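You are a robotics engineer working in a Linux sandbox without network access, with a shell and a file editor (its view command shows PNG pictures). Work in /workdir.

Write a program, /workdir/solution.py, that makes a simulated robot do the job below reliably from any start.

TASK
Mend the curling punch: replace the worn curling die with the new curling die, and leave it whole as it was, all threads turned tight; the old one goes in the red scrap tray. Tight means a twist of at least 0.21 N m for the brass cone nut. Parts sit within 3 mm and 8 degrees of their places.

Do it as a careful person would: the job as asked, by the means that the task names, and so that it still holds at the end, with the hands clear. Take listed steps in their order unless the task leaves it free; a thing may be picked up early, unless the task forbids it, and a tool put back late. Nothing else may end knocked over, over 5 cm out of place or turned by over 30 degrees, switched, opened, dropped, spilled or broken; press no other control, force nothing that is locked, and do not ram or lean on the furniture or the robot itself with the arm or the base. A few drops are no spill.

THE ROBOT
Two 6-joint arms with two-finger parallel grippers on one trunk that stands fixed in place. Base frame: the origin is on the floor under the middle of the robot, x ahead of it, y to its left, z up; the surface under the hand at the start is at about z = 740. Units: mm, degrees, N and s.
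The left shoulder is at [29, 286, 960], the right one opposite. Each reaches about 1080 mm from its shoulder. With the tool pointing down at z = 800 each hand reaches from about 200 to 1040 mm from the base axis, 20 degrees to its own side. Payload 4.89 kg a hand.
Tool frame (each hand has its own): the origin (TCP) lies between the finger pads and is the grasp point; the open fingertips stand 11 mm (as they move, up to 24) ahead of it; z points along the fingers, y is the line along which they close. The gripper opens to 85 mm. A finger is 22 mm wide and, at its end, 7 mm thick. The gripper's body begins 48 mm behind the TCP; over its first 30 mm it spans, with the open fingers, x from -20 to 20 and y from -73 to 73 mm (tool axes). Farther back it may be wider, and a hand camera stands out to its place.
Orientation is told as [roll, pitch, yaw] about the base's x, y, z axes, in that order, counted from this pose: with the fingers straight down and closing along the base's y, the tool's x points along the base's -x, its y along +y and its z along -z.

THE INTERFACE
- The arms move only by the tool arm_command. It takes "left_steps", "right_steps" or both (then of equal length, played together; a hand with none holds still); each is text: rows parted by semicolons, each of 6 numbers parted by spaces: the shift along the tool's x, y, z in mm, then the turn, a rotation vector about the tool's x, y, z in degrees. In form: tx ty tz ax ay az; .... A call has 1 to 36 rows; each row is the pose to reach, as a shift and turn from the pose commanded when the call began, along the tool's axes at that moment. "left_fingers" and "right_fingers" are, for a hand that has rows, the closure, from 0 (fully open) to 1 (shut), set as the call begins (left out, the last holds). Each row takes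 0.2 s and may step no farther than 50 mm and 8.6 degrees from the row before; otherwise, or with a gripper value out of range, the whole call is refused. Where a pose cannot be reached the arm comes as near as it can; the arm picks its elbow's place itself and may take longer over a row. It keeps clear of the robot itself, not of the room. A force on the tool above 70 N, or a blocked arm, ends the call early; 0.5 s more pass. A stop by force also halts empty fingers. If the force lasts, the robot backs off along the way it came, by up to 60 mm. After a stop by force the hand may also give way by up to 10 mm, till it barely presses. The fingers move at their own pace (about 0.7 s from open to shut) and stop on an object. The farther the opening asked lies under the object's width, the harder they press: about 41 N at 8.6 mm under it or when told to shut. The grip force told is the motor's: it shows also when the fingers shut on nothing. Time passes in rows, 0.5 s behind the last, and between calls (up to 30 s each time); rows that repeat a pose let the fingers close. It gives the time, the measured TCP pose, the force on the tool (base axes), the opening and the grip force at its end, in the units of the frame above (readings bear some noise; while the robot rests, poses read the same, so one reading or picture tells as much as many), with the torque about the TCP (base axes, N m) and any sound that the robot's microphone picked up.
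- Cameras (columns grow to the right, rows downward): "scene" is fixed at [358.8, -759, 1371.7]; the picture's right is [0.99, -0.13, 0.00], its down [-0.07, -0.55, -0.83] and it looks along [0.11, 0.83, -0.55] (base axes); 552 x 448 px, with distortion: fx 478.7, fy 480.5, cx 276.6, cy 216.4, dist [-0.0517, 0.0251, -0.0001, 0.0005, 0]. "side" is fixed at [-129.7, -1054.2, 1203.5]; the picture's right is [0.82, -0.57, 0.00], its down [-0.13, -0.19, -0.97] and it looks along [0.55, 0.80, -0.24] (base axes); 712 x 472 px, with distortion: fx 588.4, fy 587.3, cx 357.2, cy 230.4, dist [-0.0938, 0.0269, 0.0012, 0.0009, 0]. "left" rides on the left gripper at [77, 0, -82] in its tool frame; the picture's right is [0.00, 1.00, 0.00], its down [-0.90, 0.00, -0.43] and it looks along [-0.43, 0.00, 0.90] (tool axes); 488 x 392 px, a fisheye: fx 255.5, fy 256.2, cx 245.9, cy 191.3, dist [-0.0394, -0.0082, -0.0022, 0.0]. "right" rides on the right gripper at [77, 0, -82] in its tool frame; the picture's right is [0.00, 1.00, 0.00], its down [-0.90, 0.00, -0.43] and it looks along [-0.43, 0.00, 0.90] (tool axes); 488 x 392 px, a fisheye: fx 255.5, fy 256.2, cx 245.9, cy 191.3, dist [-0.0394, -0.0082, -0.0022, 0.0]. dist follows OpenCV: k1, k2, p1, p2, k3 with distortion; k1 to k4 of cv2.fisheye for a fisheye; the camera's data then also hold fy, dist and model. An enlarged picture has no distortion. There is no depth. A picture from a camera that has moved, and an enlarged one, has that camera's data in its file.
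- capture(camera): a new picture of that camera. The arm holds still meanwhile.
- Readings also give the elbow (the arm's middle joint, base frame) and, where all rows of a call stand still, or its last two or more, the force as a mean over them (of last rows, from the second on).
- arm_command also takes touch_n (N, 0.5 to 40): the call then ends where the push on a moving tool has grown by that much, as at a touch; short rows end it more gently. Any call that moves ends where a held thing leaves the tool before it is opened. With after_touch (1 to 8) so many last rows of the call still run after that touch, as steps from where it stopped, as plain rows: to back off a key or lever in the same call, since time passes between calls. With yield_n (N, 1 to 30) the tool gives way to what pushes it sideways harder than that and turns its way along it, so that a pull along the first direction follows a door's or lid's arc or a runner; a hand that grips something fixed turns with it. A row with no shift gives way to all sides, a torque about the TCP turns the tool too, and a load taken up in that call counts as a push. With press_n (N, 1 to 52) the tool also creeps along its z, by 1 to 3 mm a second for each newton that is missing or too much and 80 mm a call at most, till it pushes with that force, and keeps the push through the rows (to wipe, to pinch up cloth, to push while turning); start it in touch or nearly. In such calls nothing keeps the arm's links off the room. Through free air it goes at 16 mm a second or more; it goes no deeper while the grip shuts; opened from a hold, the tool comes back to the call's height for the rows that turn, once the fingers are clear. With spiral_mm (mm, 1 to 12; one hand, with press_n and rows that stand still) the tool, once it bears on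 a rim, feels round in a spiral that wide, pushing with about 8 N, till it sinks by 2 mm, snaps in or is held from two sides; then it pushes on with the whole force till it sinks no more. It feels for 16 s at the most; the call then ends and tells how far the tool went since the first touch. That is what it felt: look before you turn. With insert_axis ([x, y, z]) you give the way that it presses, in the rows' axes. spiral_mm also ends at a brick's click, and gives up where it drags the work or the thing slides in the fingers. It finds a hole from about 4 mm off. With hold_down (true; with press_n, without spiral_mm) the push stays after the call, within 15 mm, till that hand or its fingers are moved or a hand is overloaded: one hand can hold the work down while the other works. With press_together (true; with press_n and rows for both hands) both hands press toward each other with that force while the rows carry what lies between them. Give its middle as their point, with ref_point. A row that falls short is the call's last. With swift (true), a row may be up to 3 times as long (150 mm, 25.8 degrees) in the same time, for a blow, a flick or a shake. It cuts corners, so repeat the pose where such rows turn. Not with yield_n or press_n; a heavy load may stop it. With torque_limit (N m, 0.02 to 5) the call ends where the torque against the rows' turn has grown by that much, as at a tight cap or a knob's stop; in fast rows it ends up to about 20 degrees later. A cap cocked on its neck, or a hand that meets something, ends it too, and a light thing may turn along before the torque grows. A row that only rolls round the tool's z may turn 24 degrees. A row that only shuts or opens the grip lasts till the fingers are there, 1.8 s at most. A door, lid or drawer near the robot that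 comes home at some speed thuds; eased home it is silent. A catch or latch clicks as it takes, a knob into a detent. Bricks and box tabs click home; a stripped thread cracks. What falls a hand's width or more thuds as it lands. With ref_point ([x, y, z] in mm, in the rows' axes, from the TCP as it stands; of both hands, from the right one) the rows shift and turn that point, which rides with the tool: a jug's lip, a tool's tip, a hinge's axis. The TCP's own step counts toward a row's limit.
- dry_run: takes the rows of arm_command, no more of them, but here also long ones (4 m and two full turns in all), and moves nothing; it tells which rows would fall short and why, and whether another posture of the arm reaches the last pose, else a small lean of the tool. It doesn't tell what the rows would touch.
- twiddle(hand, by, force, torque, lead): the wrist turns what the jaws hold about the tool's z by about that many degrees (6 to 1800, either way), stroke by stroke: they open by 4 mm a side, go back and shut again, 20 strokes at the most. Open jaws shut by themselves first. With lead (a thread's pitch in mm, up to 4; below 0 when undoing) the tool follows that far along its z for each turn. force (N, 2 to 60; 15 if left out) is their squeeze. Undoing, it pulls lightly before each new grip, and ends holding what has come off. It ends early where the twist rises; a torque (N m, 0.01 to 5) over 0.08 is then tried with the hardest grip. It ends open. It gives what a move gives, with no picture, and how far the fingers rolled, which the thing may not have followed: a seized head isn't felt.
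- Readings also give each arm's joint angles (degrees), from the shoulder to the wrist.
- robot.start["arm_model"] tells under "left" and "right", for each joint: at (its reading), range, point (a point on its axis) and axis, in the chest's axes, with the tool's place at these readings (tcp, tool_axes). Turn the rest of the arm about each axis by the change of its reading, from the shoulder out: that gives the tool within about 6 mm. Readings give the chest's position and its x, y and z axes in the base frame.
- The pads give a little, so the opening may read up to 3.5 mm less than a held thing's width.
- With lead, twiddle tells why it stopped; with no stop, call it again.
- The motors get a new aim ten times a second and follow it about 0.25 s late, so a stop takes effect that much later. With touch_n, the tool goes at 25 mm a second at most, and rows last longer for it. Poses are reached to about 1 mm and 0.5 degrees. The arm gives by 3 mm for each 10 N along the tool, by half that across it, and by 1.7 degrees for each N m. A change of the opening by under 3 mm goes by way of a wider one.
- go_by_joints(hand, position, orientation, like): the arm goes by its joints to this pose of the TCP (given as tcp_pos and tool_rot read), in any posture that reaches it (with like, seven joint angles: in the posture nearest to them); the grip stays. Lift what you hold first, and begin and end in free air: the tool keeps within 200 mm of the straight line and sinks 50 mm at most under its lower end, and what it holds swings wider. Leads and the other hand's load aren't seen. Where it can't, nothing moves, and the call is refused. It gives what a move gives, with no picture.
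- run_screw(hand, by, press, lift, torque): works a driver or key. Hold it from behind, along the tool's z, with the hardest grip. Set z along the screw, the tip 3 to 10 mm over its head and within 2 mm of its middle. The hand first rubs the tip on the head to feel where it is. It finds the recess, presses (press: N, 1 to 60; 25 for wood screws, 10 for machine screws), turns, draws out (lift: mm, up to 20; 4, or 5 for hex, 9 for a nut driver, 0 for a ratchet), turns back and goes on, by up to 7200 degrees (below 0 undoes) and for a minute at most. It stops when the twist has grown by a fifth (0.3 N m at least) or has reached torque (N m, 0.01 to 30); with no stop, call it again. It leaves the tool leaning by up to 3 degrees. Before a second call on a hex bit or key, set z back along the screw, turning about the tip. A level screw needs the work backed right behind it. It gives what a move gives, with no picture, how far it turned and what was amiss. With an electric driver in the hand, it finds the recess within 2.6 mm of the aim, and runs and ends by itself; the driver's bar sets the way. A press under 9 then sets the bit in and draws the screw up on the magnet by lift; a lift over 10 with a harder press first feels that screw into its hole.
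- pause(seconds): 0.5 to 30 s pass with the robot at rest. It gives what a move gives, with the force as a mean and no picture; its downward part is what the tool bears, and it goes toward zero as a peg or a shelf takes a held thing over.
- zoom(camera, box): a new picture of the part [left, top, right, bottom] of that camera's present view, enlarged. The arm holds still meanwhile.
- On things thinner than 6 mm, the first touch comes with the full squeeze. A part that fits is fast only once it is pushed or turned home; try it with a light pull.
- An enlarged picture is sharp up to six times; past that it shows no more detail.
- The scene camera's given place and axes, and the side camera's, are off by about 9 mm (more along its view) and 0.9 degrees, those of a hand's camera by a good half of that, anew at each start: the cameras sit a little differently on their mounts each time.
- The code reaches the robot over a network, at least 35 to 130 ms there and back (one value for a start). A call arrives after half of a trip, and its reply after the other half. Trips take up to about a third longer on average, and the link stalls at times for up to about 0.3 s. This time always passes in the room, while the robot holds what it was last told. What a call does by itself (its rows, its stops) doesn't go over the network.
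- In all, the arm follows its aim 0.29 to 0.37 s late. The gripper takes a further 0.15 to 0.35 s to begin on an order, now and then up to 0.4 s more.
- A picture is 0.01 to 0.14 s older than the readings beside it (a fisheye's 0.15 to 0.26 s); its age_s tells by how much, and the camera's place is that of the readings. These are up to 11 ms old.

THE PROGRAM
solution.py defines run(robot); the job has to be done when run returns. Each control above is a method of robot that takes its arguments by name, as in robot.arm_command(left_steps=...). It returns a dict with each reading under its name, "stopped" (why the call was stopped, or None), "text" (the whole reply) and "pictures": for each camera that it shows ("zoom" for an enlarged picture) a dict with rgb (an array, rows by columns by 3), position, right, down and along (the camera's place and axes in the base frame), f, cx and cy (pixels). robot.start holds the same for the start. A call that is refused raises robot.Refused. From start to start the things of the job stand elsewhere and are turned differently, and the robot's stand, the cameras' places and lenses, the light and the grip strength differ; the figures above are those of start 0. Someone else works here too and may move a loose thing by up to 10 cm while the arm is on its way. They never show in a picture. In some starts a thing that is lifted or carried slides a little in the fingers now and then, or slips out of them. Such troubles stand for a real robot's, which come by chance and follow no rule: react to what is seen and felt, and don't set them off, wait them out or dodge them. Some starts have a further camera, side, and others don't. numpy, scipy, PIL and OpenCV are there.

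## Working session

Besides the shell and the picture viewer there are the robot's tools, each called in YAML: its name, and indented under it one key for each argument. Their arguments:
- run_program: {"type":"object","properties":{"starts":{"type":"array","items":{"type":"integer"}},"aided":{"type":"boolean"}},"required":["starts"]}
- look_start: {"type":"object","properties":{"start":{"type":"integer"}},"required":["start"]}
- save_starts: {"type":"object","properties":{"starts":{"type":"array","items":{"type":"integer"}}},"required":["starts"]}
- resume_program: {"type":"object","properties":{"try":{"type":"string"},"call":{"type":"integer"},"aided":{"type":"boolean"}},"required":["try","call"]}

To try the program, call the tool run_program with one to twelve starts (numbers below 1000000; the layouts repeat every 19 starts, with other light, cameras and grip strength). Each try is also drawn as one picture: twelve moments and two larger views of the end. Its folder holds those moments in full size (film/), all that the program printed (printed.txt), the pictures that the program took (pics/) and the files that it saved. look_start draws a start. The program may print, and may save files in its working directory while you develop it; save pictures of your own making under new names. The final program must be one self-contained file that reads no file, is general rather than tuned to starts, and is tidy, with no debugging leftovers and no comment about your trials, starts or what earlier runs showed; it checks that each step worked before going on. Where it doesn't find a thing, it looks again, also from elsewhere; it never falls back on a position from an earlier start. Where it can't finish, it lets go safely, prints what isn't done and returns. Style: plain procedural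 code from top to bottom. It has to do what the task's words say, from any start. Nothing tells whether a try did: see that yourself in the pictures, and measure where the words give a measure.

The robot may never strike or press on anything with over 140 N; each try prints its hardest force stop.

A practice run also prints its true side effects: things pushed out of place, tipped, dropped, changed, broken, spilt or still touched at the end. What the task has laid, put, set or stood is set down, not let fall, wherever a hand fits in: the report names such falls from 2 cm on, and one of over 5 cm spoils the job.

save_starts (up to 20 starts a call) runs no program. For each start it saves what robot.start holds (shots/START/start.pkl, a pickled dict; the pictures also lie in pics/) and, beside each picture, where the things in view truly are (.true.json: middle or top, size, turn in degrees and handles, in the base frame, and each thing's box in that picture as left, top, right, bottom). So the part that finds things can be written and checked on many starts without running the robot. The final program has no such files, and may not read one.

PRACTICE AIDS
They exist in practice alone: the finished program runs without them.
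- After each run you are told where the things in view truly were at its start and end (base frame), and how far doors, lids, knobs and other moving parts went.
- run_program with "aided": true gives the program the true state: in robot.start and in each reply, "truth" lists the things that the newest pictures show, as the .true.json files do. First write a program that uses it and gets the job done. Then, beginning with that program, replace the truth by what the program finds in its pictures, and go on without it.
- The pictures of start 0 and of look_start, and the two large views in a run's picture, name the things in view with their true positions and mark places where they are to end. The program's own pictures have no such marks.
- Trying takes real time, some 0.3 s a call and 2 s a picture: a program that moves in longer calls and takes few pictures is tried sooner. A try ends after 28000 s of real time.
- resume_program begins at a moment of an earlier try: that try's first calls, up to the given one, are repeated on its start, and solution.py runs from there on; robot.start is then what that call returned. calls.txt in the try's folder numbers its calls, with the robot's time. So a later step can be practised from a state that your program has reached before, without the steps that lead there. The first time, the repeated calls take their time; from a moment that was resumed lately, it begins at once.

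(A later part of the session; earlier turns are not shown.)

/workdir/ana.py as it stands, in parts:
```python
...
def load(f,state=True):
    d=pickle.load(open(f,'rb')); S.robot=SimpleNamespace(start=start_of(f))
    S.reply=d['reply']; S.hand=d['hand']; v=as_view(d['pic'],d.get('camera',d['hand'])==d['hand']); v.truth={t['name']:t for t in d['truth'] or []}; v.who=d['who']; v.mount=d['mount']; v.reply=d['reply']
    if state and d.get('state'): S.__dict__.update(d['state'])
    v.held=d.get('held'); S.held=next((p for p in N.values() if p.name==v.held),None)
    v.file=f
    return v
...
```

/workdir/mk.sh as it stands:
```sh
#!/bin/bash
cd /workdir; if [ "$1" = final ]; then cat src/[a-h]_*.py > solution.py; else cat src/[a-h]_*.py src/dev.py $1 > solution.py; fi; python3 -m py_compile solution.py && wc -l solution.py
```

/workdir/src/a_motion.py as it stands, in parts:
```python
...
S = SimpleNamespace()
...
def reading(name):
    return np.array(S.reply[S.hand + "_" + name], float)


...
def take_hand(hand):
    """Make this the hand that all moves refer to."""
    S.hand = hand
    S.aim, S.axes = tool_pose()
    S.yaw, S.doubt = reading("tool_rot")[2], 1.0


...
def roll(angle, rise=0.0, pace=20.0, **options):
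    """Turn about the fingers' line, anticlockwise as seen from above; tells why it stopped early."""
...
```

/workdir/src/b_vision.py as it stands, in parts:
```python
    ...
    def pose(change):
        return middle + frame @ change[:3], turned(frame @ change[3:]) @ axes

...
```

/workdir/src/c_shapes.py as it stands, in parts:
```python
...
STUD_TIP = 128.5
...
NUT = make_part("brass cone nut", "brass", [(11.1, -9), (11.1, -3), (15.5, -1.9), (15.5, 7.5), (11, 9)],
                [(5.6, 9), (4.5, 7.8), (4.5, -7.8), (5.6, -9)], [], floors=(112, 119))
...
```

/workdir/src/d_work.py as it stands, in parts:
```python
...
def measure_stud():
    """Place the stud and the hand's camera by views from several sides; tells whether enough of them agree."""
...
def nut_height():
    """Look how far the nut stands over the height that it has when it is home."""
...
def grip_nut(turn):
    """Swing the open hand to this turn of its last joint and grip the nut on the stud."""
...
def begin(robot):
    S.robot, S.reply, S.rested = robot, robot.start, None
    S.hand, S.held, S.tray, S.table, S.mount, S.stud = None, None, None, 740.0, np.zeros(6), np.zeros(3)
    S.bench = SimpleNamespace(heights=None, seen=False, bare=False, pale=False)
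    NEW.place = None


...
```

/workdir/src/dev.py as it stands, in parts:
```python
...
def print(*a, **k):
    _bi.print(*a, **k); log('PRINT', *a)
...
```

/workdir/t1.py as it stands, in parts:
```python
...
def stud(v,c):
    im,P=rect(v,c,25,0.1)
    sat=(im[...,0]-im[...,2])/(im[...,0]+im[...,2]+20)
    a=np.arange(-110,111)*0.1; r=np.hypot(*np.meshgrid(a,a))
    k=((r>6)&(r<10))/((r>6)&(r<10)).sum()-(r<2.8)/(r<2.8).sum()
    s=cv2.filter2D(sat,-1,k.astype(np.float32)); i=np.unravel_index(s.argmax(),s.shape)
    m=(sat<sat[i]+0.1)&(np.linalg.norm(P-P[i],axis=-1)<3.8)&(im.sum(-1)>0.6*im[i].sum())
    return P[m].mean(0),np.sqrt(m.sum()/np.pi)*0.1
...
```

View /workdir/pics/m.png

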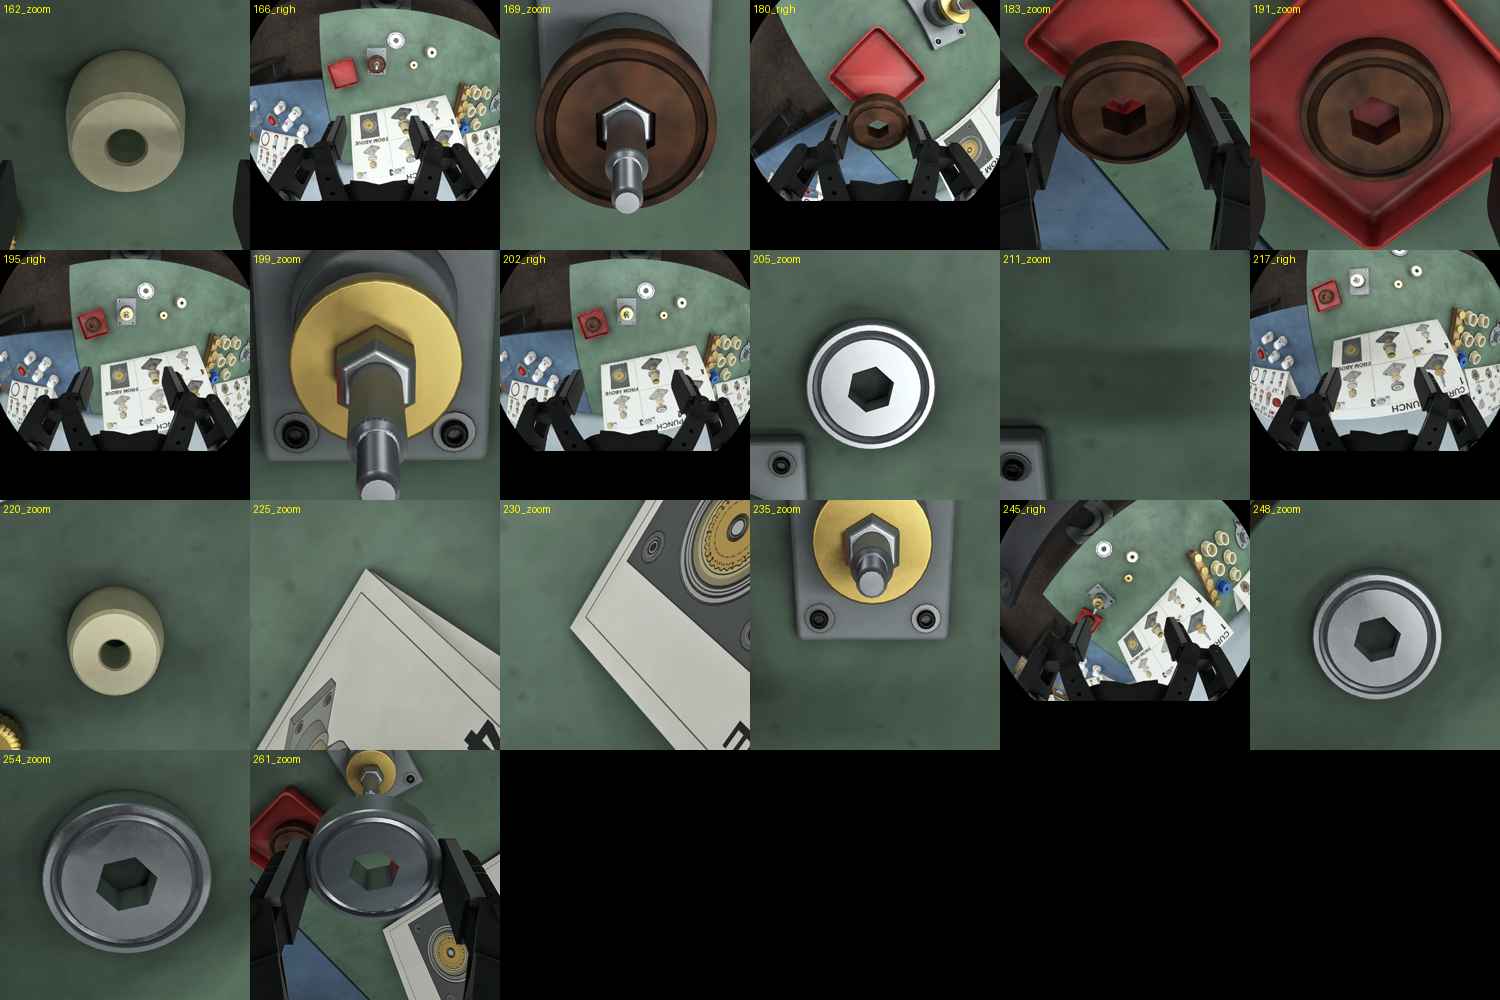

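run_program:
  starts: [76,77,78,79,80,81,82,83,84,85,86,87]

```text
start 76: the program ran to its end; ended at 621 s after 321 calls; force stops 0; side effects: none; picture: runs/043_start76/film.png
truly, at the start (base frame, mm): new curling die middle [467.0, 134.0, 748.0], turned 66.0 degrees; nylon pilot cone middle [485.0, -90.0, 835.0], turned -90.0 degrees; brass cone nut middle [485.0, -90.0, 861.0], turned -90.0 degrees; worn curling die middle [485.0, -90.0, 810.0], turned -90.0 degrees; red scrap tray top [397.0, -187.0, 744.0], turned -59.0 degrees; brass ejector middle [579.0, 295.0, 774.0], turned -90.0 degrees; brass ejector middle [637.0, 295.0, 774.0], turned -90.0 degrees; brass ejector middle [695.0, 295.0, 774.0], turned -90.0 degrees; brass ejector middle [753.0, 295.0, 774.0], turned -90.0 degrees; curling punch leaflet middle [780.0, -32.0, 873.0], turned -81.0 degrees; brass ejector middle [811.0, 295.0, 774.0], turned -90.0 degrees; nylon cup mould middle [595.0, 378.0, 764.0], turned -90.0 degrees; nylon cup mould middle [692.0, 378.0, 764.0], turned -90.0 degrees; five-cup stack middle [700.0, -480.0, 773.0], turned -140.0 degrees; blue clamp bell middle [795.0, 374.0, 765.0], turned -90.0 degrees; nylon cup mould middle [595.0, 475.0, 764.0], turned -90.0 degrees
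truly, at the end (base frame, mm): new curling die middle [485.0, -90.0, 810.0], turned 90.0 degrees; nylon pilot cone middle [485.0, -90.0, 835.0], turned -91.0 degrees; brass cone nut middle [485.0, -90.0, 861.0], turned 60.0 degrees; worn curling die middle [399.0, -188.0, 752.0], turned -105.0 degrees; red scrap tray top [397.0, -187.0, 744.0], turned -59.0 degrees; nylon cup mould middle [595.0, 475.0, 764.0], turned -90.0 degrees; red scrap tray middle [397.0, -187.0, 751.0], turned -59.0 degrees; nylon cup mould middle [595.0, 378.0, 764.0], turned -90.0 degrees; brass ejector middle [579.0, 295.0, 774.0], turned -90.0 degrees; curling punch leaflet middle [780.0, -32.0, 873.0], turned -81.0 degrees; nylon cup mould middle [692.0, 475.0, 764.0], turned -90.0 degrees; brass ejector middle [637.0, 295.0, 774.0], turned -90.0 degrees
The punch is mended; the nut bore a twist of 0.36 N m.

start 77: the program ran to its end; ended at 930 s after 481 calls; force stops 0; side effects: none; picture: runs/043_start77/film.png
truly, at the start (base frame, mm): new curling die middle [413.0, 49.0, 748.0], turned -65.0 degrees; nylon pilot cone middle [385.0, -90.0, 835.0], turned -90.0 degrees; brass cone nut middle [385.0, -90.0, 861.0], turned -90.0 degrees; worn curling die middle [385.0, -90.0, 810.0], turned -90.0 degrees; red scrap tray top [383.0, -218.0, 744.0], turned -75.0 degrees; five-cup stack middle [600.0, -480.0, 773.0], turned -140.0 degrees; five-cup stack middle [570.0, -575.0, 773.0], turned -70.0 degrees; brass ejector middle [537.0, 295.0, 774.0], turned -90.0 degrees; brass ejector middle [595.0, 295.0, 774.0], turned -90.0 degrees; five-cup stack middle [705.0, -470.0, 773.0], turned -90.0 degrees; brass ejector middle [479.0, 295.0, 774.0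], turned -90.0 degrees; five-cup stack middle [675.0, -565.0, 773.0], turned -15.0 degrees; curling punch leaflet middle [650.0, -50.0, 873.0], turned -98.0 degrees; brass ejector middle [653.0, 295.0, 774.0], turned -90.0 degrees; brass ejector middle [711.0, 295.0, 774.0], turned -90.0 degrees; nylon cup mould middle [495.0, 378.0, 764.0], turned -90.0 degrees
truly, at the end (base frame, mm): new curling die middle [385.0, -90.0, 810.0], turned -91.0 degrees; nylon pilot cone middle [385.0, -90.0, 835.0], turned -88.0 degrees; brass cone nut middle [385.0, -90.0, 861.0], turned -66.0 degrees; worn curling die middle [383.0, -218.0, 752.0], turned -120.0 degrees; red scrap tray top [383.0, -218.0, 744.0], turned -75.0 degrees; nylon cup mould middle [495.0, 475.0, 764.0], turned -90.0 degrees; nylon cup mould middle [495.0, 378.0, 764.0], turned -90.0 degrees; nylon cup mould middle [592.0, 475.0, 764.0], turned -90.0 degrees; curling punch leaflet middle [650.0, -50.0, 873.0], turned -98.0 degrees; red scrap tray middle [383.0, -218.0, 751.0], turned -75.0 degrees; brass ejector middle [479.0, 295.0, 774.0], turned -90.0 degrees; brass ejector middle [537.0, 295.0, 774.0], turned -90.0 degrees; nylon cup mould middle [592.0, 378.0, 764.0], turned -90.0 degrees; brass ejector middle [595.0, 295.0, 774.0], turned -90.0 degrees; nylon cup mould middle [689.0, 475.0, 764.0], turned -90.0 degrees
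Trying again: the new die slipped out of the fingers.
Trying again: the new die slipped out of the fingers.
Trying again: the brass cone nut slipped out of the fingers.
Trying again: the brass cone nut slipped out of the fingers.
Trying again: the brass cone nut slipped out of the fingers.
Trying again: the brass cone nut slipped out of the fingers.
Trying again: the brass cone nut slipped out of the fingers.
The punch is mended; the nut bore a twist of 0.36 N m.

start 78: the program ran to its end; ended at 638 s after 312 calls; force stops 0; side effects: none; picture: runs/043_start78/film.png
truly, at the start (base frame, mm): new curling die middle [313.0, 177.0, 748.0], turned 102.0 degrees; nylon pilot cone middle [385.0, 60.0, 835.0], turned -90.0 degrees; brass cone nut middle [385.0, 60.0, 861.0], turned -90.0 degrees; worn curling die middle [385.0, 60.0, 810.0], turned -90.0 degrees; red scrap tray top [418.0, -40.0, 744.0], turned -106.0 degrees; brass ejector middle [595.0, 445.0, 774.0], turned -90.0 degrees; brass ejector middle [537.0, 445.0, 774.0], turned -90.0 degrees; brass ejector middle [653.0, 445.0, 774.0], turned -90.0 degrees; brass ejector middle [479.0, 445.0, 774.0], turned -90.0 degrees; brass ejector middle [711.0, 445.0, 774.0], turned -90.0 degrees; nylon cup mould middle [592.0, 528.0, 764.0], turned -90.0 degrees; blue clamp bell middle [695.0, 524.0, 765.0], turned -90.0 degrees; nylon cup mould middle [495.0, 528.0, 764.0], turned -90.0 degrees; curling punch leaflet middle [635.0, 153.0, 873.0], turned -98.0 degrees; red scrap tray middle [418.0, -40.0, 751.0], turned -106.0 degrees; nylon cup mould middle [592.0, 625.0, 764.0], turned -90.0 degrees
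truly, at the end (base frame, mm): new curling die middle [385.0, 60.0, 810.0], turned 90.0 degrees; nylon pilot cone middle [385.0, 60.0, 835.0], turned -62.0 degrees; brass cone nut middle [385.0, 60.0, 861.0], turned 46.0 degrees; worn curling die middle [418.0, -41.0, 752.0], turned -60.0 degrees; red scrap tray top [418.0, -40.0, 744.0], turned -106.0 degrees; five-cup stack middle [570.0, -425.0, 773.0], turned -70.0 degrees; red scrap tray middle [418.0, -40.0, 751.0], turned -106.0 degrees; curling punch leaflet middle [635.0, 153.0, 873.0], turned -98.0 degrees; five-cup stack middle [600.0, -330.0, 773.0], turned -140.0 degrees; five-cup stack middle [675.0, -415.0, 773.0], turned -15.0 degrees
The punch is mended; the nut bore a twist of 0.36 N m.

start 79: the program ran to its end; ended at 623 s after 323 calls; force stops 0; side effects: none; picture: runs/043_start79/film.png
truly, at the start (base frame, mm): new curling die middle [432.0, 70.0, 748.0], turned -169.0 degrees; nylon pilot cone middle [435.0, -40.0, 835.0], turned -90.0 degrees; brass cone nut middle [435.0, -40.0, 861.0], turned -90.0 degrees; worn curling die middle [435.0, -40.0, 810.0], turned -90.0 degrees; red scrap tray top [438.0, -169.0, 744.0], turned -87.0 degrees; five-cup stack middle [650.0, -430.0, 773.0], turned -140.0 degrees; curling punch leaflet middle [662.0, 15.0, 873.0], turned -86.0 degrees; five-cup stack middle [755.0, -420.0, 773.0], turned -90.0 degrees; brass ejector middle [529.0, 345.0, 774.0], turned -90.0 degrees; brass ejector middle [587.0, 345.0, 774.0], turned -90.0 degrees; five-cup stack middle [620.0, -525.0, 773.0], turned -70.0 degrees; red scrap tray middle [438.0, -169.0, 751.0], turned -87.0 degrees; brass ejector middle [645.0, 345.0,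 774.0], turned -90.0 degrees; five-cup stack middle [725.0, -515.0, 773.0], turned -15.0 degrees; brass ejector middle [703.0, 345.0, 774.0], turned -90.0 degrees
truly, at the end (base frame, mm): new curling die middle [435.0, -40.0, 810.0], turned -151.0 degrees; nylon pilot cone middle [435.0, -40.0, 835.0], turned -112.0 degrees; brass cone nut middle [435.0, -40.0, 861.0], turned 104.0 degrees; worn curling die middle [439.0, -170.0, 752.0], turned -131.0 degrees; red scrap tray top [438.0, -169.0, 744.0], turned -87.0 degrees; nylon cup mould middle [545.0, 525.0, 764.0], turned -90.0 degrees; curling punch leaflet middle [662.0, 15.0, 873.0], turned -86.0 degrees; brass ejector middle [529.0, 345.0, 774.0], turned -90.0 degrees; nylon cup mould middle [545.0, 428.0, 764.0], turned -90.0 degrees; brass ejector middle [587.0, 345.0, 774.0], turned -90.0 degrees; red scrap tray middle [438.0, -169.0, 751.0], turned -87.0 degrees; nylon cup mould middle [642.0, 525.0, 764.0], turned -90.0 degrees; nylon cup mould middle [642.0, 428.0, 764.0], turned -90.0 degrees; brass ejector middle [645.0, 345.0, 774.0], turned -90.0 degrees
The punch is mended; the nut bore a twist of 0.33 N m.

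start 80: the program ran to its end; ended at 578 s after 306 calls; force stops 0; side effects: none; picture: runs/043_start80/film.png
truly, at the start (base frame, mm): new curling die middle [872.0, 95.0, 748.0], turned 146.0 degrees; nylon pilot cone middle [668.0, -18.0, 835.0], turned -135.0 degrees; brass cone nut middle [668.0, -18.0, 861.0], turned -135.0 degrees; worn curling die middle [668.0, -18.0, 810.0], turned -135.0 degrees; red scrap tray top [626.0, -151.0, 744.0], turned -153.0 degrees; five-cup stack middle [544.0, -446.0, 773.0], turned 175.0 degrees; five-cup stack middle [626.0, -513.0, 773.0], turned -135.0 degrees; five-cup stack middle [456.0, -492.0, 773.0], turned -115.0 degrees; five-cup stack middle [537.0, -559.0, 773.0], turned -60.0 degrees; red scrap tray middle [626.0, -151.0, 751.0], turned -153.0 degrees; curling punch leaflet middle [890.0, -201.0, 873.0], turned -129.0 degrees
truly, at the end (base frame, mm): new curling die middle [668.0, -18.0, 810.0], turned 163.0 degrees; nylon pilot cone middle [669.0, -18.0, 835.0], turned -151.0 degrees; brass cone nut middle [668.0, -18.0, 861.0], turned 62.0 degrees; worn curling die middle [627.0, -152.0, 752.0], turned -153.0 degrees; red scrap tray top [626.0, -151.0, 744.0], turned -153.0 degrees; five-cup stack middle [456.0, -492.0, 773.0], turned -115.0 degrees; five-cup stack middle [537.0, -559.0, 773.0], turned -60.0 degrees; five-cup stack middle [544.0, -446.0, 773.0], turned 175.0 degrees; five-cup stack middle [626.0, -513.0, 773.0], turned -135.0 degrees; red scrap tray middle [626.0, -151.0, 751.0], turned -153.0 degrees; curling punch leaflet middle [890.0, -201.0, 873.0], turned -129.0 degrees; sleeving leaflet middle [572.0, -805.0, 873.0], turned -135.0 degrees
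The punch is mended; the nut bore a twist of 0.40 N m.

start 81: the program ran to its end; ended at 596 s after 306 calls; force stops 0; side effects: none; picture: runs/043_start81/film.png
truly, at the start (base frame, mm): new curling die middle [532.0, 269.0, 748.0], turned 153.0 degrees; nylon pilot cone middle [435.0, 110.0, 835.0], turned -90.0 degrees; brass cone nut middle [435.0, 110.0, 861.0], turned -90.0 degrees; worn curling die middle [435.0, 110.0, 810.0], turned -90.0 degrees; red scrap tray top [468.0, -25.0, 744.0], turned -76.0 degrees; brass ejector middle [529.0, 495.0, 774.0], turned -90.0 degrees; brass ejector middle [587.0, 495.0, 774.0], turned -90.0 degrees; curling punch leaflet middle [720.0, 188.0, 873.0], turned -93.0 degrees; brass ejector middle [645.0, 495.0, 774.0], turned -90.0 degrees; red scrap tray middle [468.0, -25.0, 751.0], turned -76.0 degrees; brass ejector middle [703.0, 495.0, 774.0], turned -90.0 degrees; nylon cup mould middle [545.0, 578.0, 764.0], turned -90.0 degrees; brass ejector middle [761.0, 495.0, 774.0], turned -90.0 degrees; nylon cup mould middle [642.0, 578.0, 764.0], turned -90.0 degrees
truly, at the end (base frame, mm): new curling die middle [435.0, 110.0, 810.0], turned 149.0 degrees; nylon pilot cone middle [435.0, 110.0, 835.0], turned -76.0 degrees; brass cone nut middle [435.0, 110.0, 861.0], turned 62.0 degrees; worn curling die middle [469.0, -26.0, 752.0], turned -120.0 degrees; red scrap tray top [468.0, -25.0, 744.0], turned -76.0 degrees; red scrap tray middle [468.0, -25.0, 751.0], turned -76.0 degrees; five-cup stack middle [620.0, -375.0, 773.0], turned -70.0 degrees; curling punch leaflet middle [720.0, 188.0, 873.0], turned -93.0 degrees
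The punch is mended; the nut bore a twist of 0.36 N m.

start 82: the program ran to its end; ended at 634 s after 312 calls; force stops 0; side effects: none; picture: runs/043_start82/film.png
truly, at the start (base frame, mm): new curling die middle [459.0, 305.0, 748.0], turned -168.0 degrees; nylon pilot cone middle [385.0, 110.0, 835.0], turned -90.0 degrees; brass cone nut middle [385.0, 110.0, 861.0], turned -90.0 degrees; worn curling die middle [385.0, 110.0, 810.0], turned -90.0 degrees; red scrap tray top [351.0, 2.0, 744.0], turned -54.0 degrees; brass ejector middle [479.0, 495.0, 774.0], turned -90.0 degrees; brass ejector middle [537.0, 495.0, 774.0], turned -90.0 degrees; brass ejector middle [595.0, 495.0, 774.0], turned -90.0 degrees; nylon cup mould middle [495.0, 578.0, 764.0], turned -90.0 degrees; brass ejector middle [653.0, 495.0, 774.0], turned -90.0 degrees; nylon cup mould middle [592.0, 578.0, 764.0], turned -90.0 degrees; nylon cup mould middle [495.0, 675.0, 764.0], turned -90.0 degrees; brass ejector middle [711.0, 495.0, 774.0], turned -90.0 degrees; nylon cup mould middle [592.0, 675.0, 764.0], turned -90.0 degrees; blue clamp bell middle [695.0, 574.0, 765.0], turned -90.0 degrees; red scrap tray middle [351.0, 2.0, 751.0], turned -54.0 degrees
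truly, at the end (base frame, mm): new curling die middle [385.0, 110.0, 810.0], turned -151.0 degrees; nylon pilot cone middle [385.0, 110.0, 835.0], turned -98.0 degrees; brass cone nut middle [385.0, 110.0, 861.0], turned 150.0 degrees; worn curling die middle [351.0, 2.0, 752.0], turned -99.0 degrees; red scrap tray top [351.0, 2.0, 744.0], turned -54.0 degrees; five-cup stack middle [570.0, -375.0, 773.0], turned -70.0 degrees; red scrap tray middle [351.0, 2.0, 751.0], turned -54.0 degrees; curling punch leaflet middle [649.0, 232.0, 873.0], turned -95.0 degrees; five-cup stack middle [675.0, -365.0, 773.0], turned -15.0 degrees; five-cup stack middle [600.0, -280.0, 773.0], turned -140.0 degrees
The punch is mended; the nut bore a twist of 0.37 N m.

start 83: the program ran to its end; ended at 612 s after 314 calls; force stops 0; side effects: none; picture: runs/043_start83/film.png
truly, at the start (base frame, mm): new curling die middle [331.0, 179.0, 748.0], turned -158.0 degrees; nylon pilot cone middle [385.0, 10.0, 835.0], turned -90.0 degrees; brass cone nut middle [385.0, 10.0, 861.0], turned -90.0 degrees; worn curling die middle [385.0, 10.0, 810.0], turned -90.0 degrees; red scrap tray top [352.0, -114.0, 744.0], turned -10.0 degrees; curling punch leaflet middle [625.0, 134.0, 873.0], turned -82.0 degrees; brass ejector middle [479.0, 395.0, 774.0], turned -90.0 degrees; brass ejector middle [537.0, 395.0, 774.0], turned -90.0 degrees; brass ejector middle [595.0, 395.0, 774.0], turned -90.0 degrees; brass ejector middle [653.0, 395.0, 774.0], turned -90.0 degrees; five-cup stack middle [600.0, -380.0, 773.0], turned -140.0 degrees; brass ejector middle [711.0, 395.0, 774.0], turned -90.0 degrees; nylon cup mould middle [495.0, 478.0, 764.0],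 turned -90.0 degrees; red scrap tray middle [352.0, -114.0, 751.0], turned -10.0 degrees
truly, at the end (base frame, mm): new curling die middle [385.0, 10.0, 810.0], turned -151.0 degrees; nylon pilot cone middle [385.0, 10.0, 835.0], turned -62.0 degrees; brass cone nut middle [385.0, 10.0, 861.0], turned 121.0 degrees; worn curling die middle [353.0, -115.0, 752.0], turned -54.0 degrees; red scrap tray top [352.0, -114.0, 744.0], turned -10.0 degrees; five-cup stack middle [570.0, -475.0, 773.0], turned -70.0 degrees; five-cup stack middle [600.0, -380.0, 773.0], turned -140.0 degrees; red scrap tray middle [352.0, -114.0, 751.0], turned -10.0 degrees; curling punch leaflet middle [625.0, 134.0, 873.0], turned -82.0 degrees; five-cup stack middle [675.0, -465.0, 773.0], turned -15.0 degrees
The punch is mended; the nut bore a twist of 0.35 N m.

start 84: the program ran to its end; ended at 593 s after 308 calls; force stops 0; side effects: none; picture: runs/043_start84/film.png
truly, at the start (base frame, mm): new curling die middle [415.0, 214.0, 748.0], turned 92.0 degrees; nylon pilot cone middle [435.0, 60.0, 835.0], turned -90.0 degrees; brass cone nut middle [435.0, 60.0, 861.0], turned -90.0 degrees; worn curling die middle [435.0, 60.0, 810.0], turned -90.0 degrees; red scrap tray top [504.0, -63.0, 744.0], turned -69.0 degrees; brass ejector middle [645.0, 445.0, 774.0], turned -90.0 degrees; brass ejector middle [587.0, 445.0, 774.0], turned -90.0 degrees; brass ejector middle [703.0, 445.0, 774.0], turned -90.0 degrees; brass ejector middle [529.0, 445.0, 774.0], turned -90.0 degrees; brass ejector middle [761.0, 445.0, 774.0], turned -90.0 degrees; nylon cup mould middle [642.0, 528.0, 764.0], turned -90.0 degrees; red scrap tray middle [504.0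, -63.0, 751.0], turned -69.0 degrees; nylon cup mould middle [545.0, 528.0, 764.0], turned -90.0 degrees; blue clamp bell middle [745.0, 524.0, 765.0], turned -90.0 degrees; five-cup stack middle [650.0, -330.0, 773.0], turned -140.0 degrees; nylon cup mould middle [642.0, 625.0, 764.0], turned -90.0 degrees
truly, at the end (base frame, mm): new curling die middle [435.0, 60.0, 810.0], turned 89.0 degrees; nylon pilot cone middle [435.0, 60.0, 835.0], turned -92.0 degrees; brass cone nut middle [435.0, 60.0, 861.0], turned 115.0 degrees; worn curling die middle [504.0, -64.0, 752.0], turned -114.0 degrees; red scrap tray top [504.0, -63.0, 744.0], turned -69.0 degrees; five-cup stack middle [620.0, -425.0, 773.0], turned -70.0 degrees; red scrap tray middle [504.0, -63.0, 751.0], turned -69.0 degrees; curling punch leaflet middle [709.0, 126.0, 873.0], turned -93.0 degrees; five-cup stack middle [650.0, -330.0, 773.0], turned -140.0 degrees
The punch is mended; the nut bore a twist of 0.37 N m.

start 85: the program ran to its end; ended at 580 s after 319 calls; force stops 0; side effects: none; picture: runs/043_start85/film.png
truly, at the start (base frame, mm): new curling die middle [631.0, 40.0, 748.0], turned 98.0 degrees; nylon pilot cone middle [535.0, 60.0, 835.0], turned -90.0 degrees; brass cone nut middle [535.0, 60.0, 861.0], turned -90.0 degrees; worn curling die middle [535.0, 60.0, 810.0], turned -90.0 degrees; red scrap tray top [512.0, 166.0, 744.0], turned -20.0 degrees; brass ejector middle [629.0, 445.0, 774.0], turned -90.0 degrees; brass ejector middle [687.0, 445.0, 774.0], turned -90.0 degrees; brass ejector middle [745.0, 445.0, 774.0], turned -90.0 degrees; nylon cup mould middle [645.0, 528.0, 764.0], turned -90.0 degrees; brass ejector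 middle [803.0, 445.0, 774.0], turned -90.0 degrees; nylon cup mould middle [742.0, 528.0, 764.0], turned -90.0 degrees; five-cup stack middle [750.0, -330.0, 773.0], turned -140.0 degrees; nylon cup mould middle [645.0, 625.0, 764.0], turned -90.0 degrees; brass ejector middle [861.0, 445.0, 774.0], turned -90.0 degrees; nylon cup mould middle [742.0, 625.0, 764.0], turned -90.0 degrees; curling punch leaflet middle [820.0, 113.0, 873.0], turned -91.0 degrees
truly, at the end (base frame, mm): new curling die middle [535.0, 60.0, 810.0], turned 89.0 degrees; nylon pilot cone middle [535.0, 60.0, 835.0], turned -33.0 degrees; brass cone nut middle [535.0, 60.0, 861.0], turned 87.0 degrees; worn curling die middle [513.0, 165.0, 752.0], turned -68.0 degrees; red scrap tray top [512.0, 166.0, 744.0], turned -20.0 degrees; red scrap tray middle [512.0, 166.0, 751.0], turned -20.0 degrees; curling punch leaflet middle [820.0, 113.0, 873.0], turned -91.0 degrees; five-cup stack middle [720.0, -425.0, 773.0], turned -70.0 degrees
The punch is mended; the nut bore a twist of 0.32 N m.

start 86: the program ran to its end; ended at 630 s after 331 calls; force stops 0; side effects: none; picture: runs/043_start86/film.png
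truly, at the start (base frame, mm): new curling die middle [352.0, 67.0, 748.0], turned 67.0 degrees; nylon pilot cone middle [385.0, -90.0, 835.0], turned -90.0 degrees; brass cone nut middle [385.0, -90.0, 861.0], turned -90.0 degrees; worn curling die middle [385.0, -90.0, 810.0], turned -90.0 degrees; red scrap tray top [374.0, -198.0, 744.0], turned -90.0 degrees; curling punch leaflet middle [627.0, -50.0, 873.0], turned -91.0 degrees; five-cup stack middle [600.0, -480.0, 773.0], turned -140.0 degrees; five-cup stack middle [705.0, -470.0, 773.0], turned -90.0 degrees; five-cup stack middle [570.0, -575.0, 773.0], turned -70.0 degrees; brass ejector middle [537.0, 295.0, 774.0], turned -90.0 degrees; brass ejector middle [595.0, 295.0, 774.0], turned -90.0 degrees; five-cup stack middle [675.0, -565.0, 773.0], turned -15.0 degrees; brass ejector middle [479.0, 295.0, 774.0], turned -90.0 degrees; brass ejector middle [653.0, 295.0, 774.0], turned -90.0 degrees; brass ejector middle [711.0, 295.0, 774.0], turned -90.0 degrees; red scrap tray middle [374.0, -198.0, 751.0], turned -90.0 degrees
truly, at the end (base frame, mm): new curling die middle [385.0, -90.0, 810.0], turned 90.0 degrees; nylon pilot cone middle [385.0, -90.0, 835.0], turned -119.0 degrees; brass cone nut middle [385.0, -90.0, 861.0], turned 47.0 degrees; worn curling die middle [373.0, -198.0, 752.0], turned -135.0 degrees; red scrap tray top [374.0, -198.0, 744.0], turned -90.0 degrees; nylon cup mould middle [495.0, 475.0, 764.0], turned -90.0 degrees; curling punch leaflet middle [627.0, -50.0, 873.0], turned -91.0 degrees; nylon cup mould middle [592.0, 475.0, 764.0], turned -90.0 degrees; nylon cup mould middle [495.0, 378.0, 764.0], turned -90.0 degrees; red scrap tray middle [374.0,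 -198.0, 751.0], turned -90.0 degrees; brass ejector middle [479.0, 295.0, 774.0], turned -90.0 degrees; brass ejector middle [537.0, 295.0, 774.0], turned -90.0 degrees; nylon cup mould middle [592.0, 378.0, 764.0], turned -90.0 degrees; brass ejector middle [595.0, 295.0, 774.0], turned -90.0 degrees; nylon cup mould middle [689.0, 475.0, 764.0], turned -90.0 degrees
The punch is mended; the nut bore a twist of 0.36 N m.

start 87: the program ran to its end; ended at 608 s after 310 calls; force stops 0; side effects: none; picture: runs/043_start87/film.png
truly, at the start (base frame, mm): new curling die middle [527.0, 197.0, 748.0], turned -134.0 degrees; nylon pilot cone middle [485.0, 110.0, 835.0], turned -90.0 degrees; brass cone nut middle [485.0, 110.0, 861.0], turned -90.0 degrees; worn curling die middle [485.0, 110.0, 810.0], turned -90.0 degrees; red scrap tray top [502.0, -11.0, 744.0], turned -73.0 degrees; brass ejector middle [637.0, 495.0, 774.0], turned -90.0 degrees; brass ejector middle [579.0, 495.0, 774.0], turned -90.0 degrees; brass ejector middle [695.0, 495.0, 774.0], turned -90.0 degrees; brass ejector middle [753.0, 495.0, 774.0], turned -90.0 degrees; nylon cup mould middle [595.0, 578.0, 764.0], turned -90.0 degrees; red scrap tray middle [502.0, -11.0, 751.0], turned -73.0 degrees; nylon cup mould middle [692.0, 578.0, 764.0], turned -90.0 degrees; brass ejector middle [811.0, 495.0, 774.0], turned -90.0 degrees; blue clamp bell middle [795.0, 574.0, 765.0], turned -90.0 degrees; curling punch leaflet middle [707.0, 170.0, 873.0], turned -91.0 degrees; nylon cup mould middle [595.0, 675.0, 764.0], turned -90.0 degrees
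truly, at the end (base frame, mm): new curling die middle [485.0, 110.0, 810.0], turned -90.0 degrees; nylon pilot cone middle [485.0, 110.0, 835.0], turned -77.0 degrees; brass cone nut middle [485.0, 110.0, 861.0], turned 117.0 degrees; worn curling die middle [502.0, -12.0, 752.0], turned -117.0 degrees; red scrap tray top [502.0, -11.0, 744.0], turned -73.0 degrees; curling punch leaflet middle [707.0, 170.0, 873.0], turned -91.0 degrees; red scrap tray middle [502.0, -11.0, 751.0], turned -73.0 degrees; five-cup stack middle [670.0, -375.0, 773.0], turned -70.0 degrees
The punch is mended; the nut bore a twist of 0.38 N m.
```

```bash
cd /workdir; cat src/x_twist.py; tail -22 runs/043_start85/calls.txt | tr '\n' ';'; ls runs/043_start85 runs/043_start85/pics | head -20; cat runs/043_start85/printed.txt
```

```text
def _loose(tag):
    nut_height(); grip_nut(-75); ts = []
    for k in range(22):
        roll(3); ts.append(reading('ft_torque')[2])
    print(tag, 'grip', reading('gripper_force'), ' '.join('%.2f' % t for t in ts)); nut_height()
    grip_nut(-150); roll(300, rise=300 / 360); nut_height()
def _run(robot):
    begin(robot); find_punch()
    _loose('FACTORY')
    for k in range(2):
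        for stroke in range(4):
            grip_nut(150)
            if roll(-300, rise=-300 / 360, torque_limit=0.12) and nut_height() < HOME and tighten_nut(): break
        print('twist', S.twist)
        _loose('OURS')
298 557.0 s arm_command;299 558.0 s arm_command;300 559.1 s arm_command;301 560.1 s arm_command;302 561.1 s arm_command;303 562.2 s arm_command;304 563.2 s arm_command;305 564.3 s arm_command;306 565.3 s arm_command;307 566.4 s arm_command;308 567.5 s arm_command;309 568.5 s arm_command;310 569.7 s arm_command;311 570.8 s arm_command;312 571.8 s arm_command;313 573.1 s arm_command;314 575.1 s arm_command;315 576.2 s pause;316 576.2 s zoom;317 578.5 s arm_command;318 579.6 s pause;319 579.7 s capture;runs/043_start85:
calls.txt
film
film.png
pics
printed.txt
solution.py

runs/043_start85/pics:
000_left.json
000_left.png
000_right.json
000_right.png
000_scene.json
000_scene.png
000_side.json
000_side.png
008_left.json
008_left.png
011_zoom.json
The punch is mended; the nut bore a twist of 0.32 N m.
```

View /workdir/runs/043_start77/film.png

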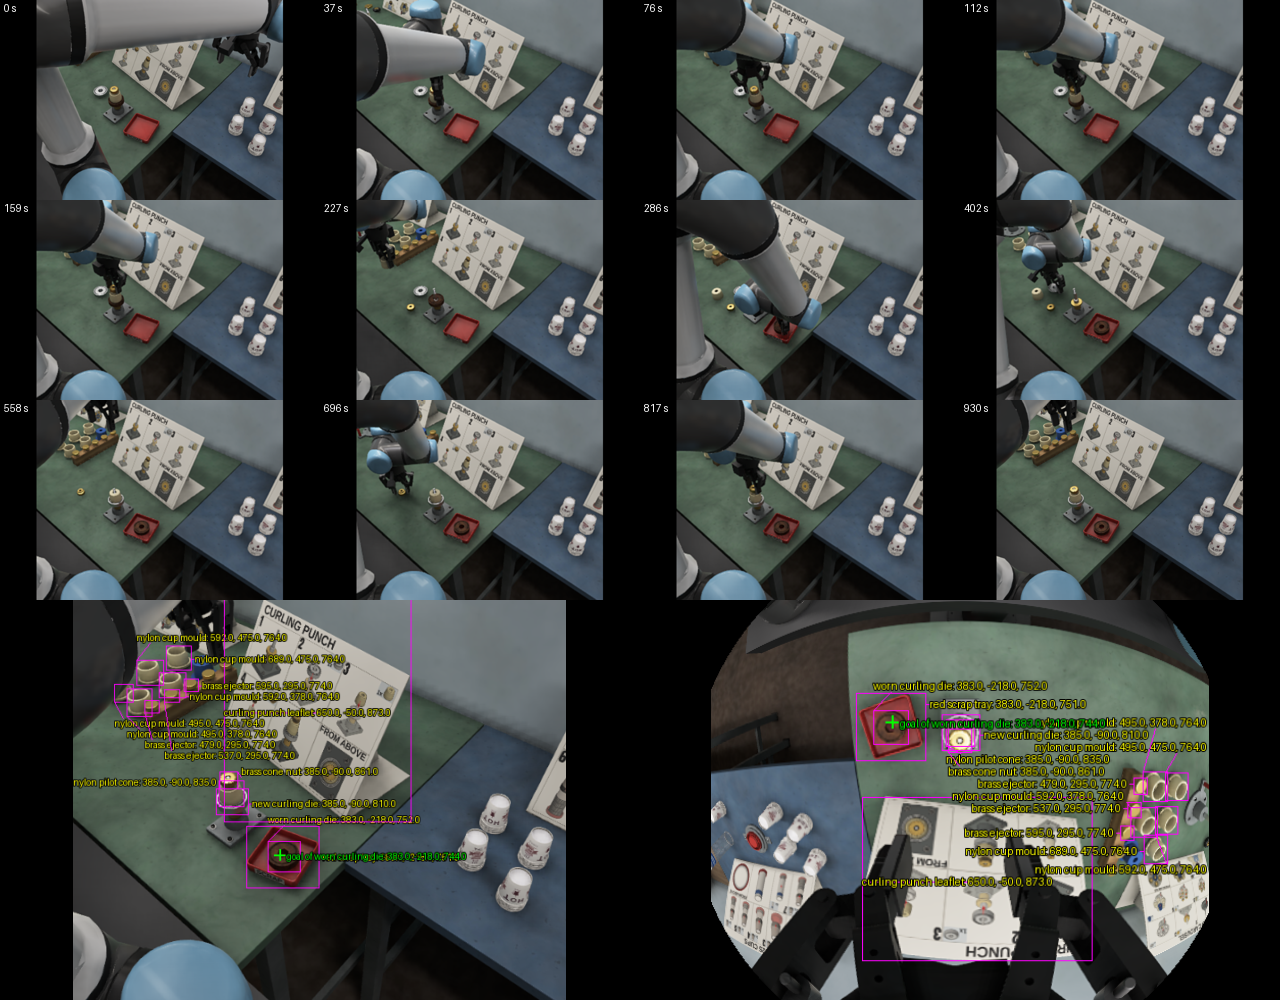

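```bash
cd /workdir && cat > src/x_loose.py <<'E'

def _run(robot):
    robot.start = dict(_pk.load(open('/workdir/runs/040_start47/start.pkl', 'rb')), **robot.start)
    begin(robot); take_hand('left')
    S.stud = np.array([535., 60., 868.5]); measure_stud(); S.table = S.stud[2] - STUD_TIP
    print('height', nut_height(), 'spin', NUT.pose.middle)
    grip_nut(-75); ts = []
    for k in range(22):
        roll(3); ts.append(reading('ft_torque')[2])
    print('grip', reading('gripper_force'), ' '.join('%.2f' % t for t in ts)); nut_height()
E
./mk.sh src/x_loose.py
```

```text
1484 solution.py
```

resume_program:
  try: "043_start85"
  call: 319

```text
start 85: the program ran to its end; ended at 574 s after 2 calls; force stops 4, the hardest at 96 N; side effects: none; picture: runs/044_start85/film.png
truly, at the start (base frame, mm): new curling die middle [631.0, 40.0, 748.0], turned 98.0 degrees; nylon pilot cone middle [535.0, 60.0, 835.0], turned -90.0 degrees; brass cone nut middle [535.0, 60.0, 861.0], turned -90.0 degrees; worn curling die middle [535.0, 60.0, 810.0], turned -90.0 degrees; red scrap tray top [512.0, 166.0, 744.0], turned -20.0 degrees; brass ejector middle [629.0, 445.0, 774.0], turned -90.0 degrees; brass ejector middle [687.0, 445.0, 774.0], turned -90.0 degrees; brass ejector middle [745.0, 445.0, 774.0], turned -90.0 degrees; nylon cup mould middle [645.0, 528.0, 764.0], turned -90.0 degrees; brass ejector middle [803.0, 445.0, 774.0], turned -90.0 degrees; nylon cup mould middle [742.0, 528.0, 764.0], turned -90.0 degrees; five-cup stack middle [750.0, -330.0, 773.0], turned -140.0 degrees; nylon cup mould middle [645.0, 625.0, 764.0], turned -90.0 degrees; brass ejector middle [861.0, 445.0, 774.0], turned -90.0 degrees; nylon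 cup mould middle [742.0, 625.0, 764.0], turned -90.0 degrees; curling punch leaflet middle [820.0, 113.0, 873.0], turned -91.0 degrees
truly, at the end (base frame, mm): new curling die middle [631.0, 40.0, 748.0], turned 98.0 degrees; nylon pilot cone middle [571.0, -45.0, 757.0], turned -29.0 degrees; brass cone nut middle [483.0, -40.0, 749.0], turned 131.0 degrees; worn curling die middle [535.0, 60.0, 810.0], turned -90.0 degrees; red scrap tray top [512.0, 166.0, 744.0], turned -20.0 degrees; five-cup stack middle [720.0, -425.0, 773.0], turned -70.0 degrees
Traceback (most recent call last):
  File "solution.py", line 1472, in run
    try: _run(_Proxy(robot))
         ~~~~^^^^^^^^^^^^^^^
  File "solution.py", line 1479, in _run
    S.stud = np.array([535., 60., 868.5]); measure_stud(); S.table = S.stud[2] - STUD_TIP
                                           ~~~~~~~~~~~~^^
  File "solution.py", line 1463, in _w
    r = f(*a, **k); log(name, *[x.name for x in a if hasattr(x, 'name')], _fmt(r), after() if after else ''); return r
  File "solution.py", line 777, in measure_stud
    move(S.stud, middle + yaw, turned(middle * UP) @ [lean, 0, 0], pivot=offset, step=25)
    ~~~~^^^^^^^^^^^^^^^^^^^^^^^^^^^^^^^^^^^^^^^^^^^^^^^^^^^^^^^^^^^^^^^^^^^^^^^^^^^^^^^^^
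  File "solution.py", line 167, in move
    raise Trouble("a move was cut short (%s)" % (stopped or "the arm fell short"))
<run_path>.Trouble: a move was cut short (out of reach)
robot time 574.4 real 3
```

```bash
cd /workdir && ./mk.sh final && cmp solution.py runs/043_start85/solution.py && echo same as tried
```

```text
1416 solution.py
same as tried
```

```bash
cd /workdir && cat > src/x_loose.py <<'E'

_job = _run
def _run(robot):
    _job(robot)
    print('height', nut_height())
    grip_nut(-75); ts = []
    for k in range(22):
        roll(3); ts.append(reading('ft_torque')[2])
    print('grip', reading('gripper_force'), ' '.join('%.2f' % t for t in ts)); nut_height()
E
./mk.sh src/x_loose.py
```

```text
1483 solution.py
```

run_program:
  starts: [85,79]
  aided: true

```text
start 85: the program ran to its end; ended at 617 s after 343 calls; force stops 0; side effects: none; picture: runs/045_start85/film.png
truly, at the start (base frame, mm): new curling die middle [631.0, 40.0, 748.0], turned 98.0 degrees; nylon pilot cone middle [535.0, 60.0, 835.0], turned -90.0 degrees; brass cone nut middle [535.0, 60.0, 861.0], turned -90.0 degrees; worn curling die middle [535.0, 60.0, 810.0], turned -90.0 degrees; red scrap tray top [512.0, 166.0, 744.0], turned -20.0 degrees; brass ejector middle [629.0, 445.0, 774.0], turned -90.0 degrees; brass ejector middle [687.0, 445.0, 774.0], turned -90.0 degrees; brass ejector middle [745.0, 445.0, 774.0], turned -90.0 degrees; nylon cup mould middle [645.0, 528.0, 764.0], turned -90.0 degrees; brass ejector middle [803.0, 445.0, 774.0], turned -90.0 degrees; nylon cup mould middle [742.0, 528.0, 764.0], turned -90.0 degrees; five-cup stack middle [750.0, -330.0, 773.0], turned -140.0 degrees; nylon cup mould middle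 [645.0, 625.0, 764.0], turned -90.0 degrees; brass ejector middle [861.0, 445.0, 774.0], turned -90.0 degrees; nylon cup mould middle [742.0, 625.0, 764.0], turned -90.0 degrees; curling punch leaflet middle [820.0, 113.0, 873.0], turned -91.0 degrees
truly, at the end (base frame, mm): new curling die middle [535.0, 60.0, 810.0], turned 90.0 degrees; nylon pilot cone middle [535.0, 60.0, 835.0], turned -105.0 degrees; brass cone nut middle [535.0, 60.0, 861.0], turned 158.0 degrees; worn curling die middle [514.0, 166.0, 752.0], turned -63.0 degrees; red scrap tray top [512.0, 166.0, 744.0], turned -20.0 degrees; red scrap tray middle [512.0, 166.0, 751.0], turned -20.0 degrees; curling punch leaflet middle [820.0, 113.0, 873.0], turned -91.0 degrees; brass ejector middle [629.0, 445.0, 774.0], turned -90.0 degrees; brass ejector middle [687.0, 445.0, 774.0], turned -90.0 degrees; five-cup stack middle [720.0, -425.0, 773.0], turned -70.0 degrees
The punch is mended; the nut bore a twist of 0.39 N m.
height -0.25
grip 32.9 -0.30 -0.27 -0.23 -0.14 -0.23 -0.19 -0.15 -0.07 -0.08 -0.15 -0.06 -0.07 -0.02 0.06 -0.04 -0.09 0.01 0.02 0.06 0.02 0.01 -0.04
robot time 616.5 real 872

start 79: the program ran to its end; ended at 663 s after 346 calls; force stops 0; side effects: none; picture: runs/045_start79/film.png
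truly, at the start (base frame, mm): new curling die middle [432.0, 70.0, 748.0], turned -169.0 degrees; nylon pilot cone middle [435.0, -40.0, 835.0], turned -90.0 degrees; brass cone nut middle [435.0, -40.0, 861.0], turned -90.0 degrees; worn curling die middle [435.0, -40.0, 810.0], turned -90.0 degrees; red scrap tray top [438.0, -169.0, 744.0], turned -87.0 degrees; five-cup stack middle [650.0, -430.0, 773.0], turned -140.0 degrees; curling punch leaflet middle [662.0, 15.0, 873.0], turned -86.0 degrees; five-cup stack middle [755.0, -420.0, 773.0], turned -90.0 degrees; brass ejector middle [529.0, 345.0, 774.0], turned -90.0 degrees; brass ejector middle [587.0, 345.0, 774.0], turned -90.0 degrees; five-cup stack middle [620.0, -525.0, 773.0], turned -70.0 degrees; red scrap tray middle [438.0, -169.0, 751.0], turned -87.0 degrees; brass ejector middle [645.0, 345.0, 774.0], turned -90.0 degrees; five-cup stack middle [725.0, -515.0, 773.0], turned -15.0 degrees; brass ejector middle [703.0, 345.0, 774.0], turned -90.0 degrees
truly, at the end (base frame, mm): new curling die middle [435.0, -39.0, 810.0], turned -149.0 degrees; nylon pilot cone middle [435.0, -40.0, 835.0], turned -111.0 degrees; brass cone nut middle [435.0, -40.0, 861.0], turned 163.0 degrees; worn curling die middle [440.0, -170.0, 752.0], turned -135.0 degrees; red scrap tray top [438.0, -169.0, 744.0], turned -87.0 degrees; red scrap tray middle [438.0, -169.0, 751.0], turned -87.0 degrees; curling punch leaflet middle [662.0, 15.0, 873.0], turned -86.0 degrees; nylon cup mould middle [545.0, 525.0, 764.0], turned -90.0 degrees; brass ejector middle [529.0, 345.0, 774.0], turned -90.0 degrees; nylon cup mould middle [545.0, 428.0, 764.0], turned -90.0 degrees; brass ejector middle [587.0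, 345.0, 774.0], turned -90.0 degrees; nylon cup mould middle [642.0, 525.0, 764.0], turned -90.0 degrees; nylon cup mould middle [642.0, 428.0, 764.0], turned -90.0 degrees; brass ejector middle [645.0, 345.0, 774.0], turned -90.0 degrees
The punch is mended; the nut bore a twist of 0.39 N m.
height -1.75
grip 39.2 -0.27 -0.23 -0.19 -0.25 -0.16 -0.16 -0.22 -0.13 -0.07 -0.09 -0.04 0.01 -0.05 -0.08 -0.04 -0.02 0.05 -0.03 -0.04 -0.03 0.00 -0.02
robot time 662.4 real 952
```

```bash
cd /workdir && ./mk.sh final && cmp solution.py runs/043_start85/solution.py && echo same as tried; for d in runs/045_*; do grep tighten_nut $d/log.txt | grep roll | sed 's/.*T=\[[^,]*,[^,]*, \([^]]*\)\].*/\1/' | tr '\n' ' '; echo; done
```

```text
1416 solution.py
same as tried
0.03 -0.21 0.22 0.26 0.22 0.36 0.25 0.32 0.4 0.46 
0.0 -0.18 0.2 0.13 0.22 0.24 0.27 0.23 0.25 0.17 0.24 0.27 0.3 0.42 0.44 
```

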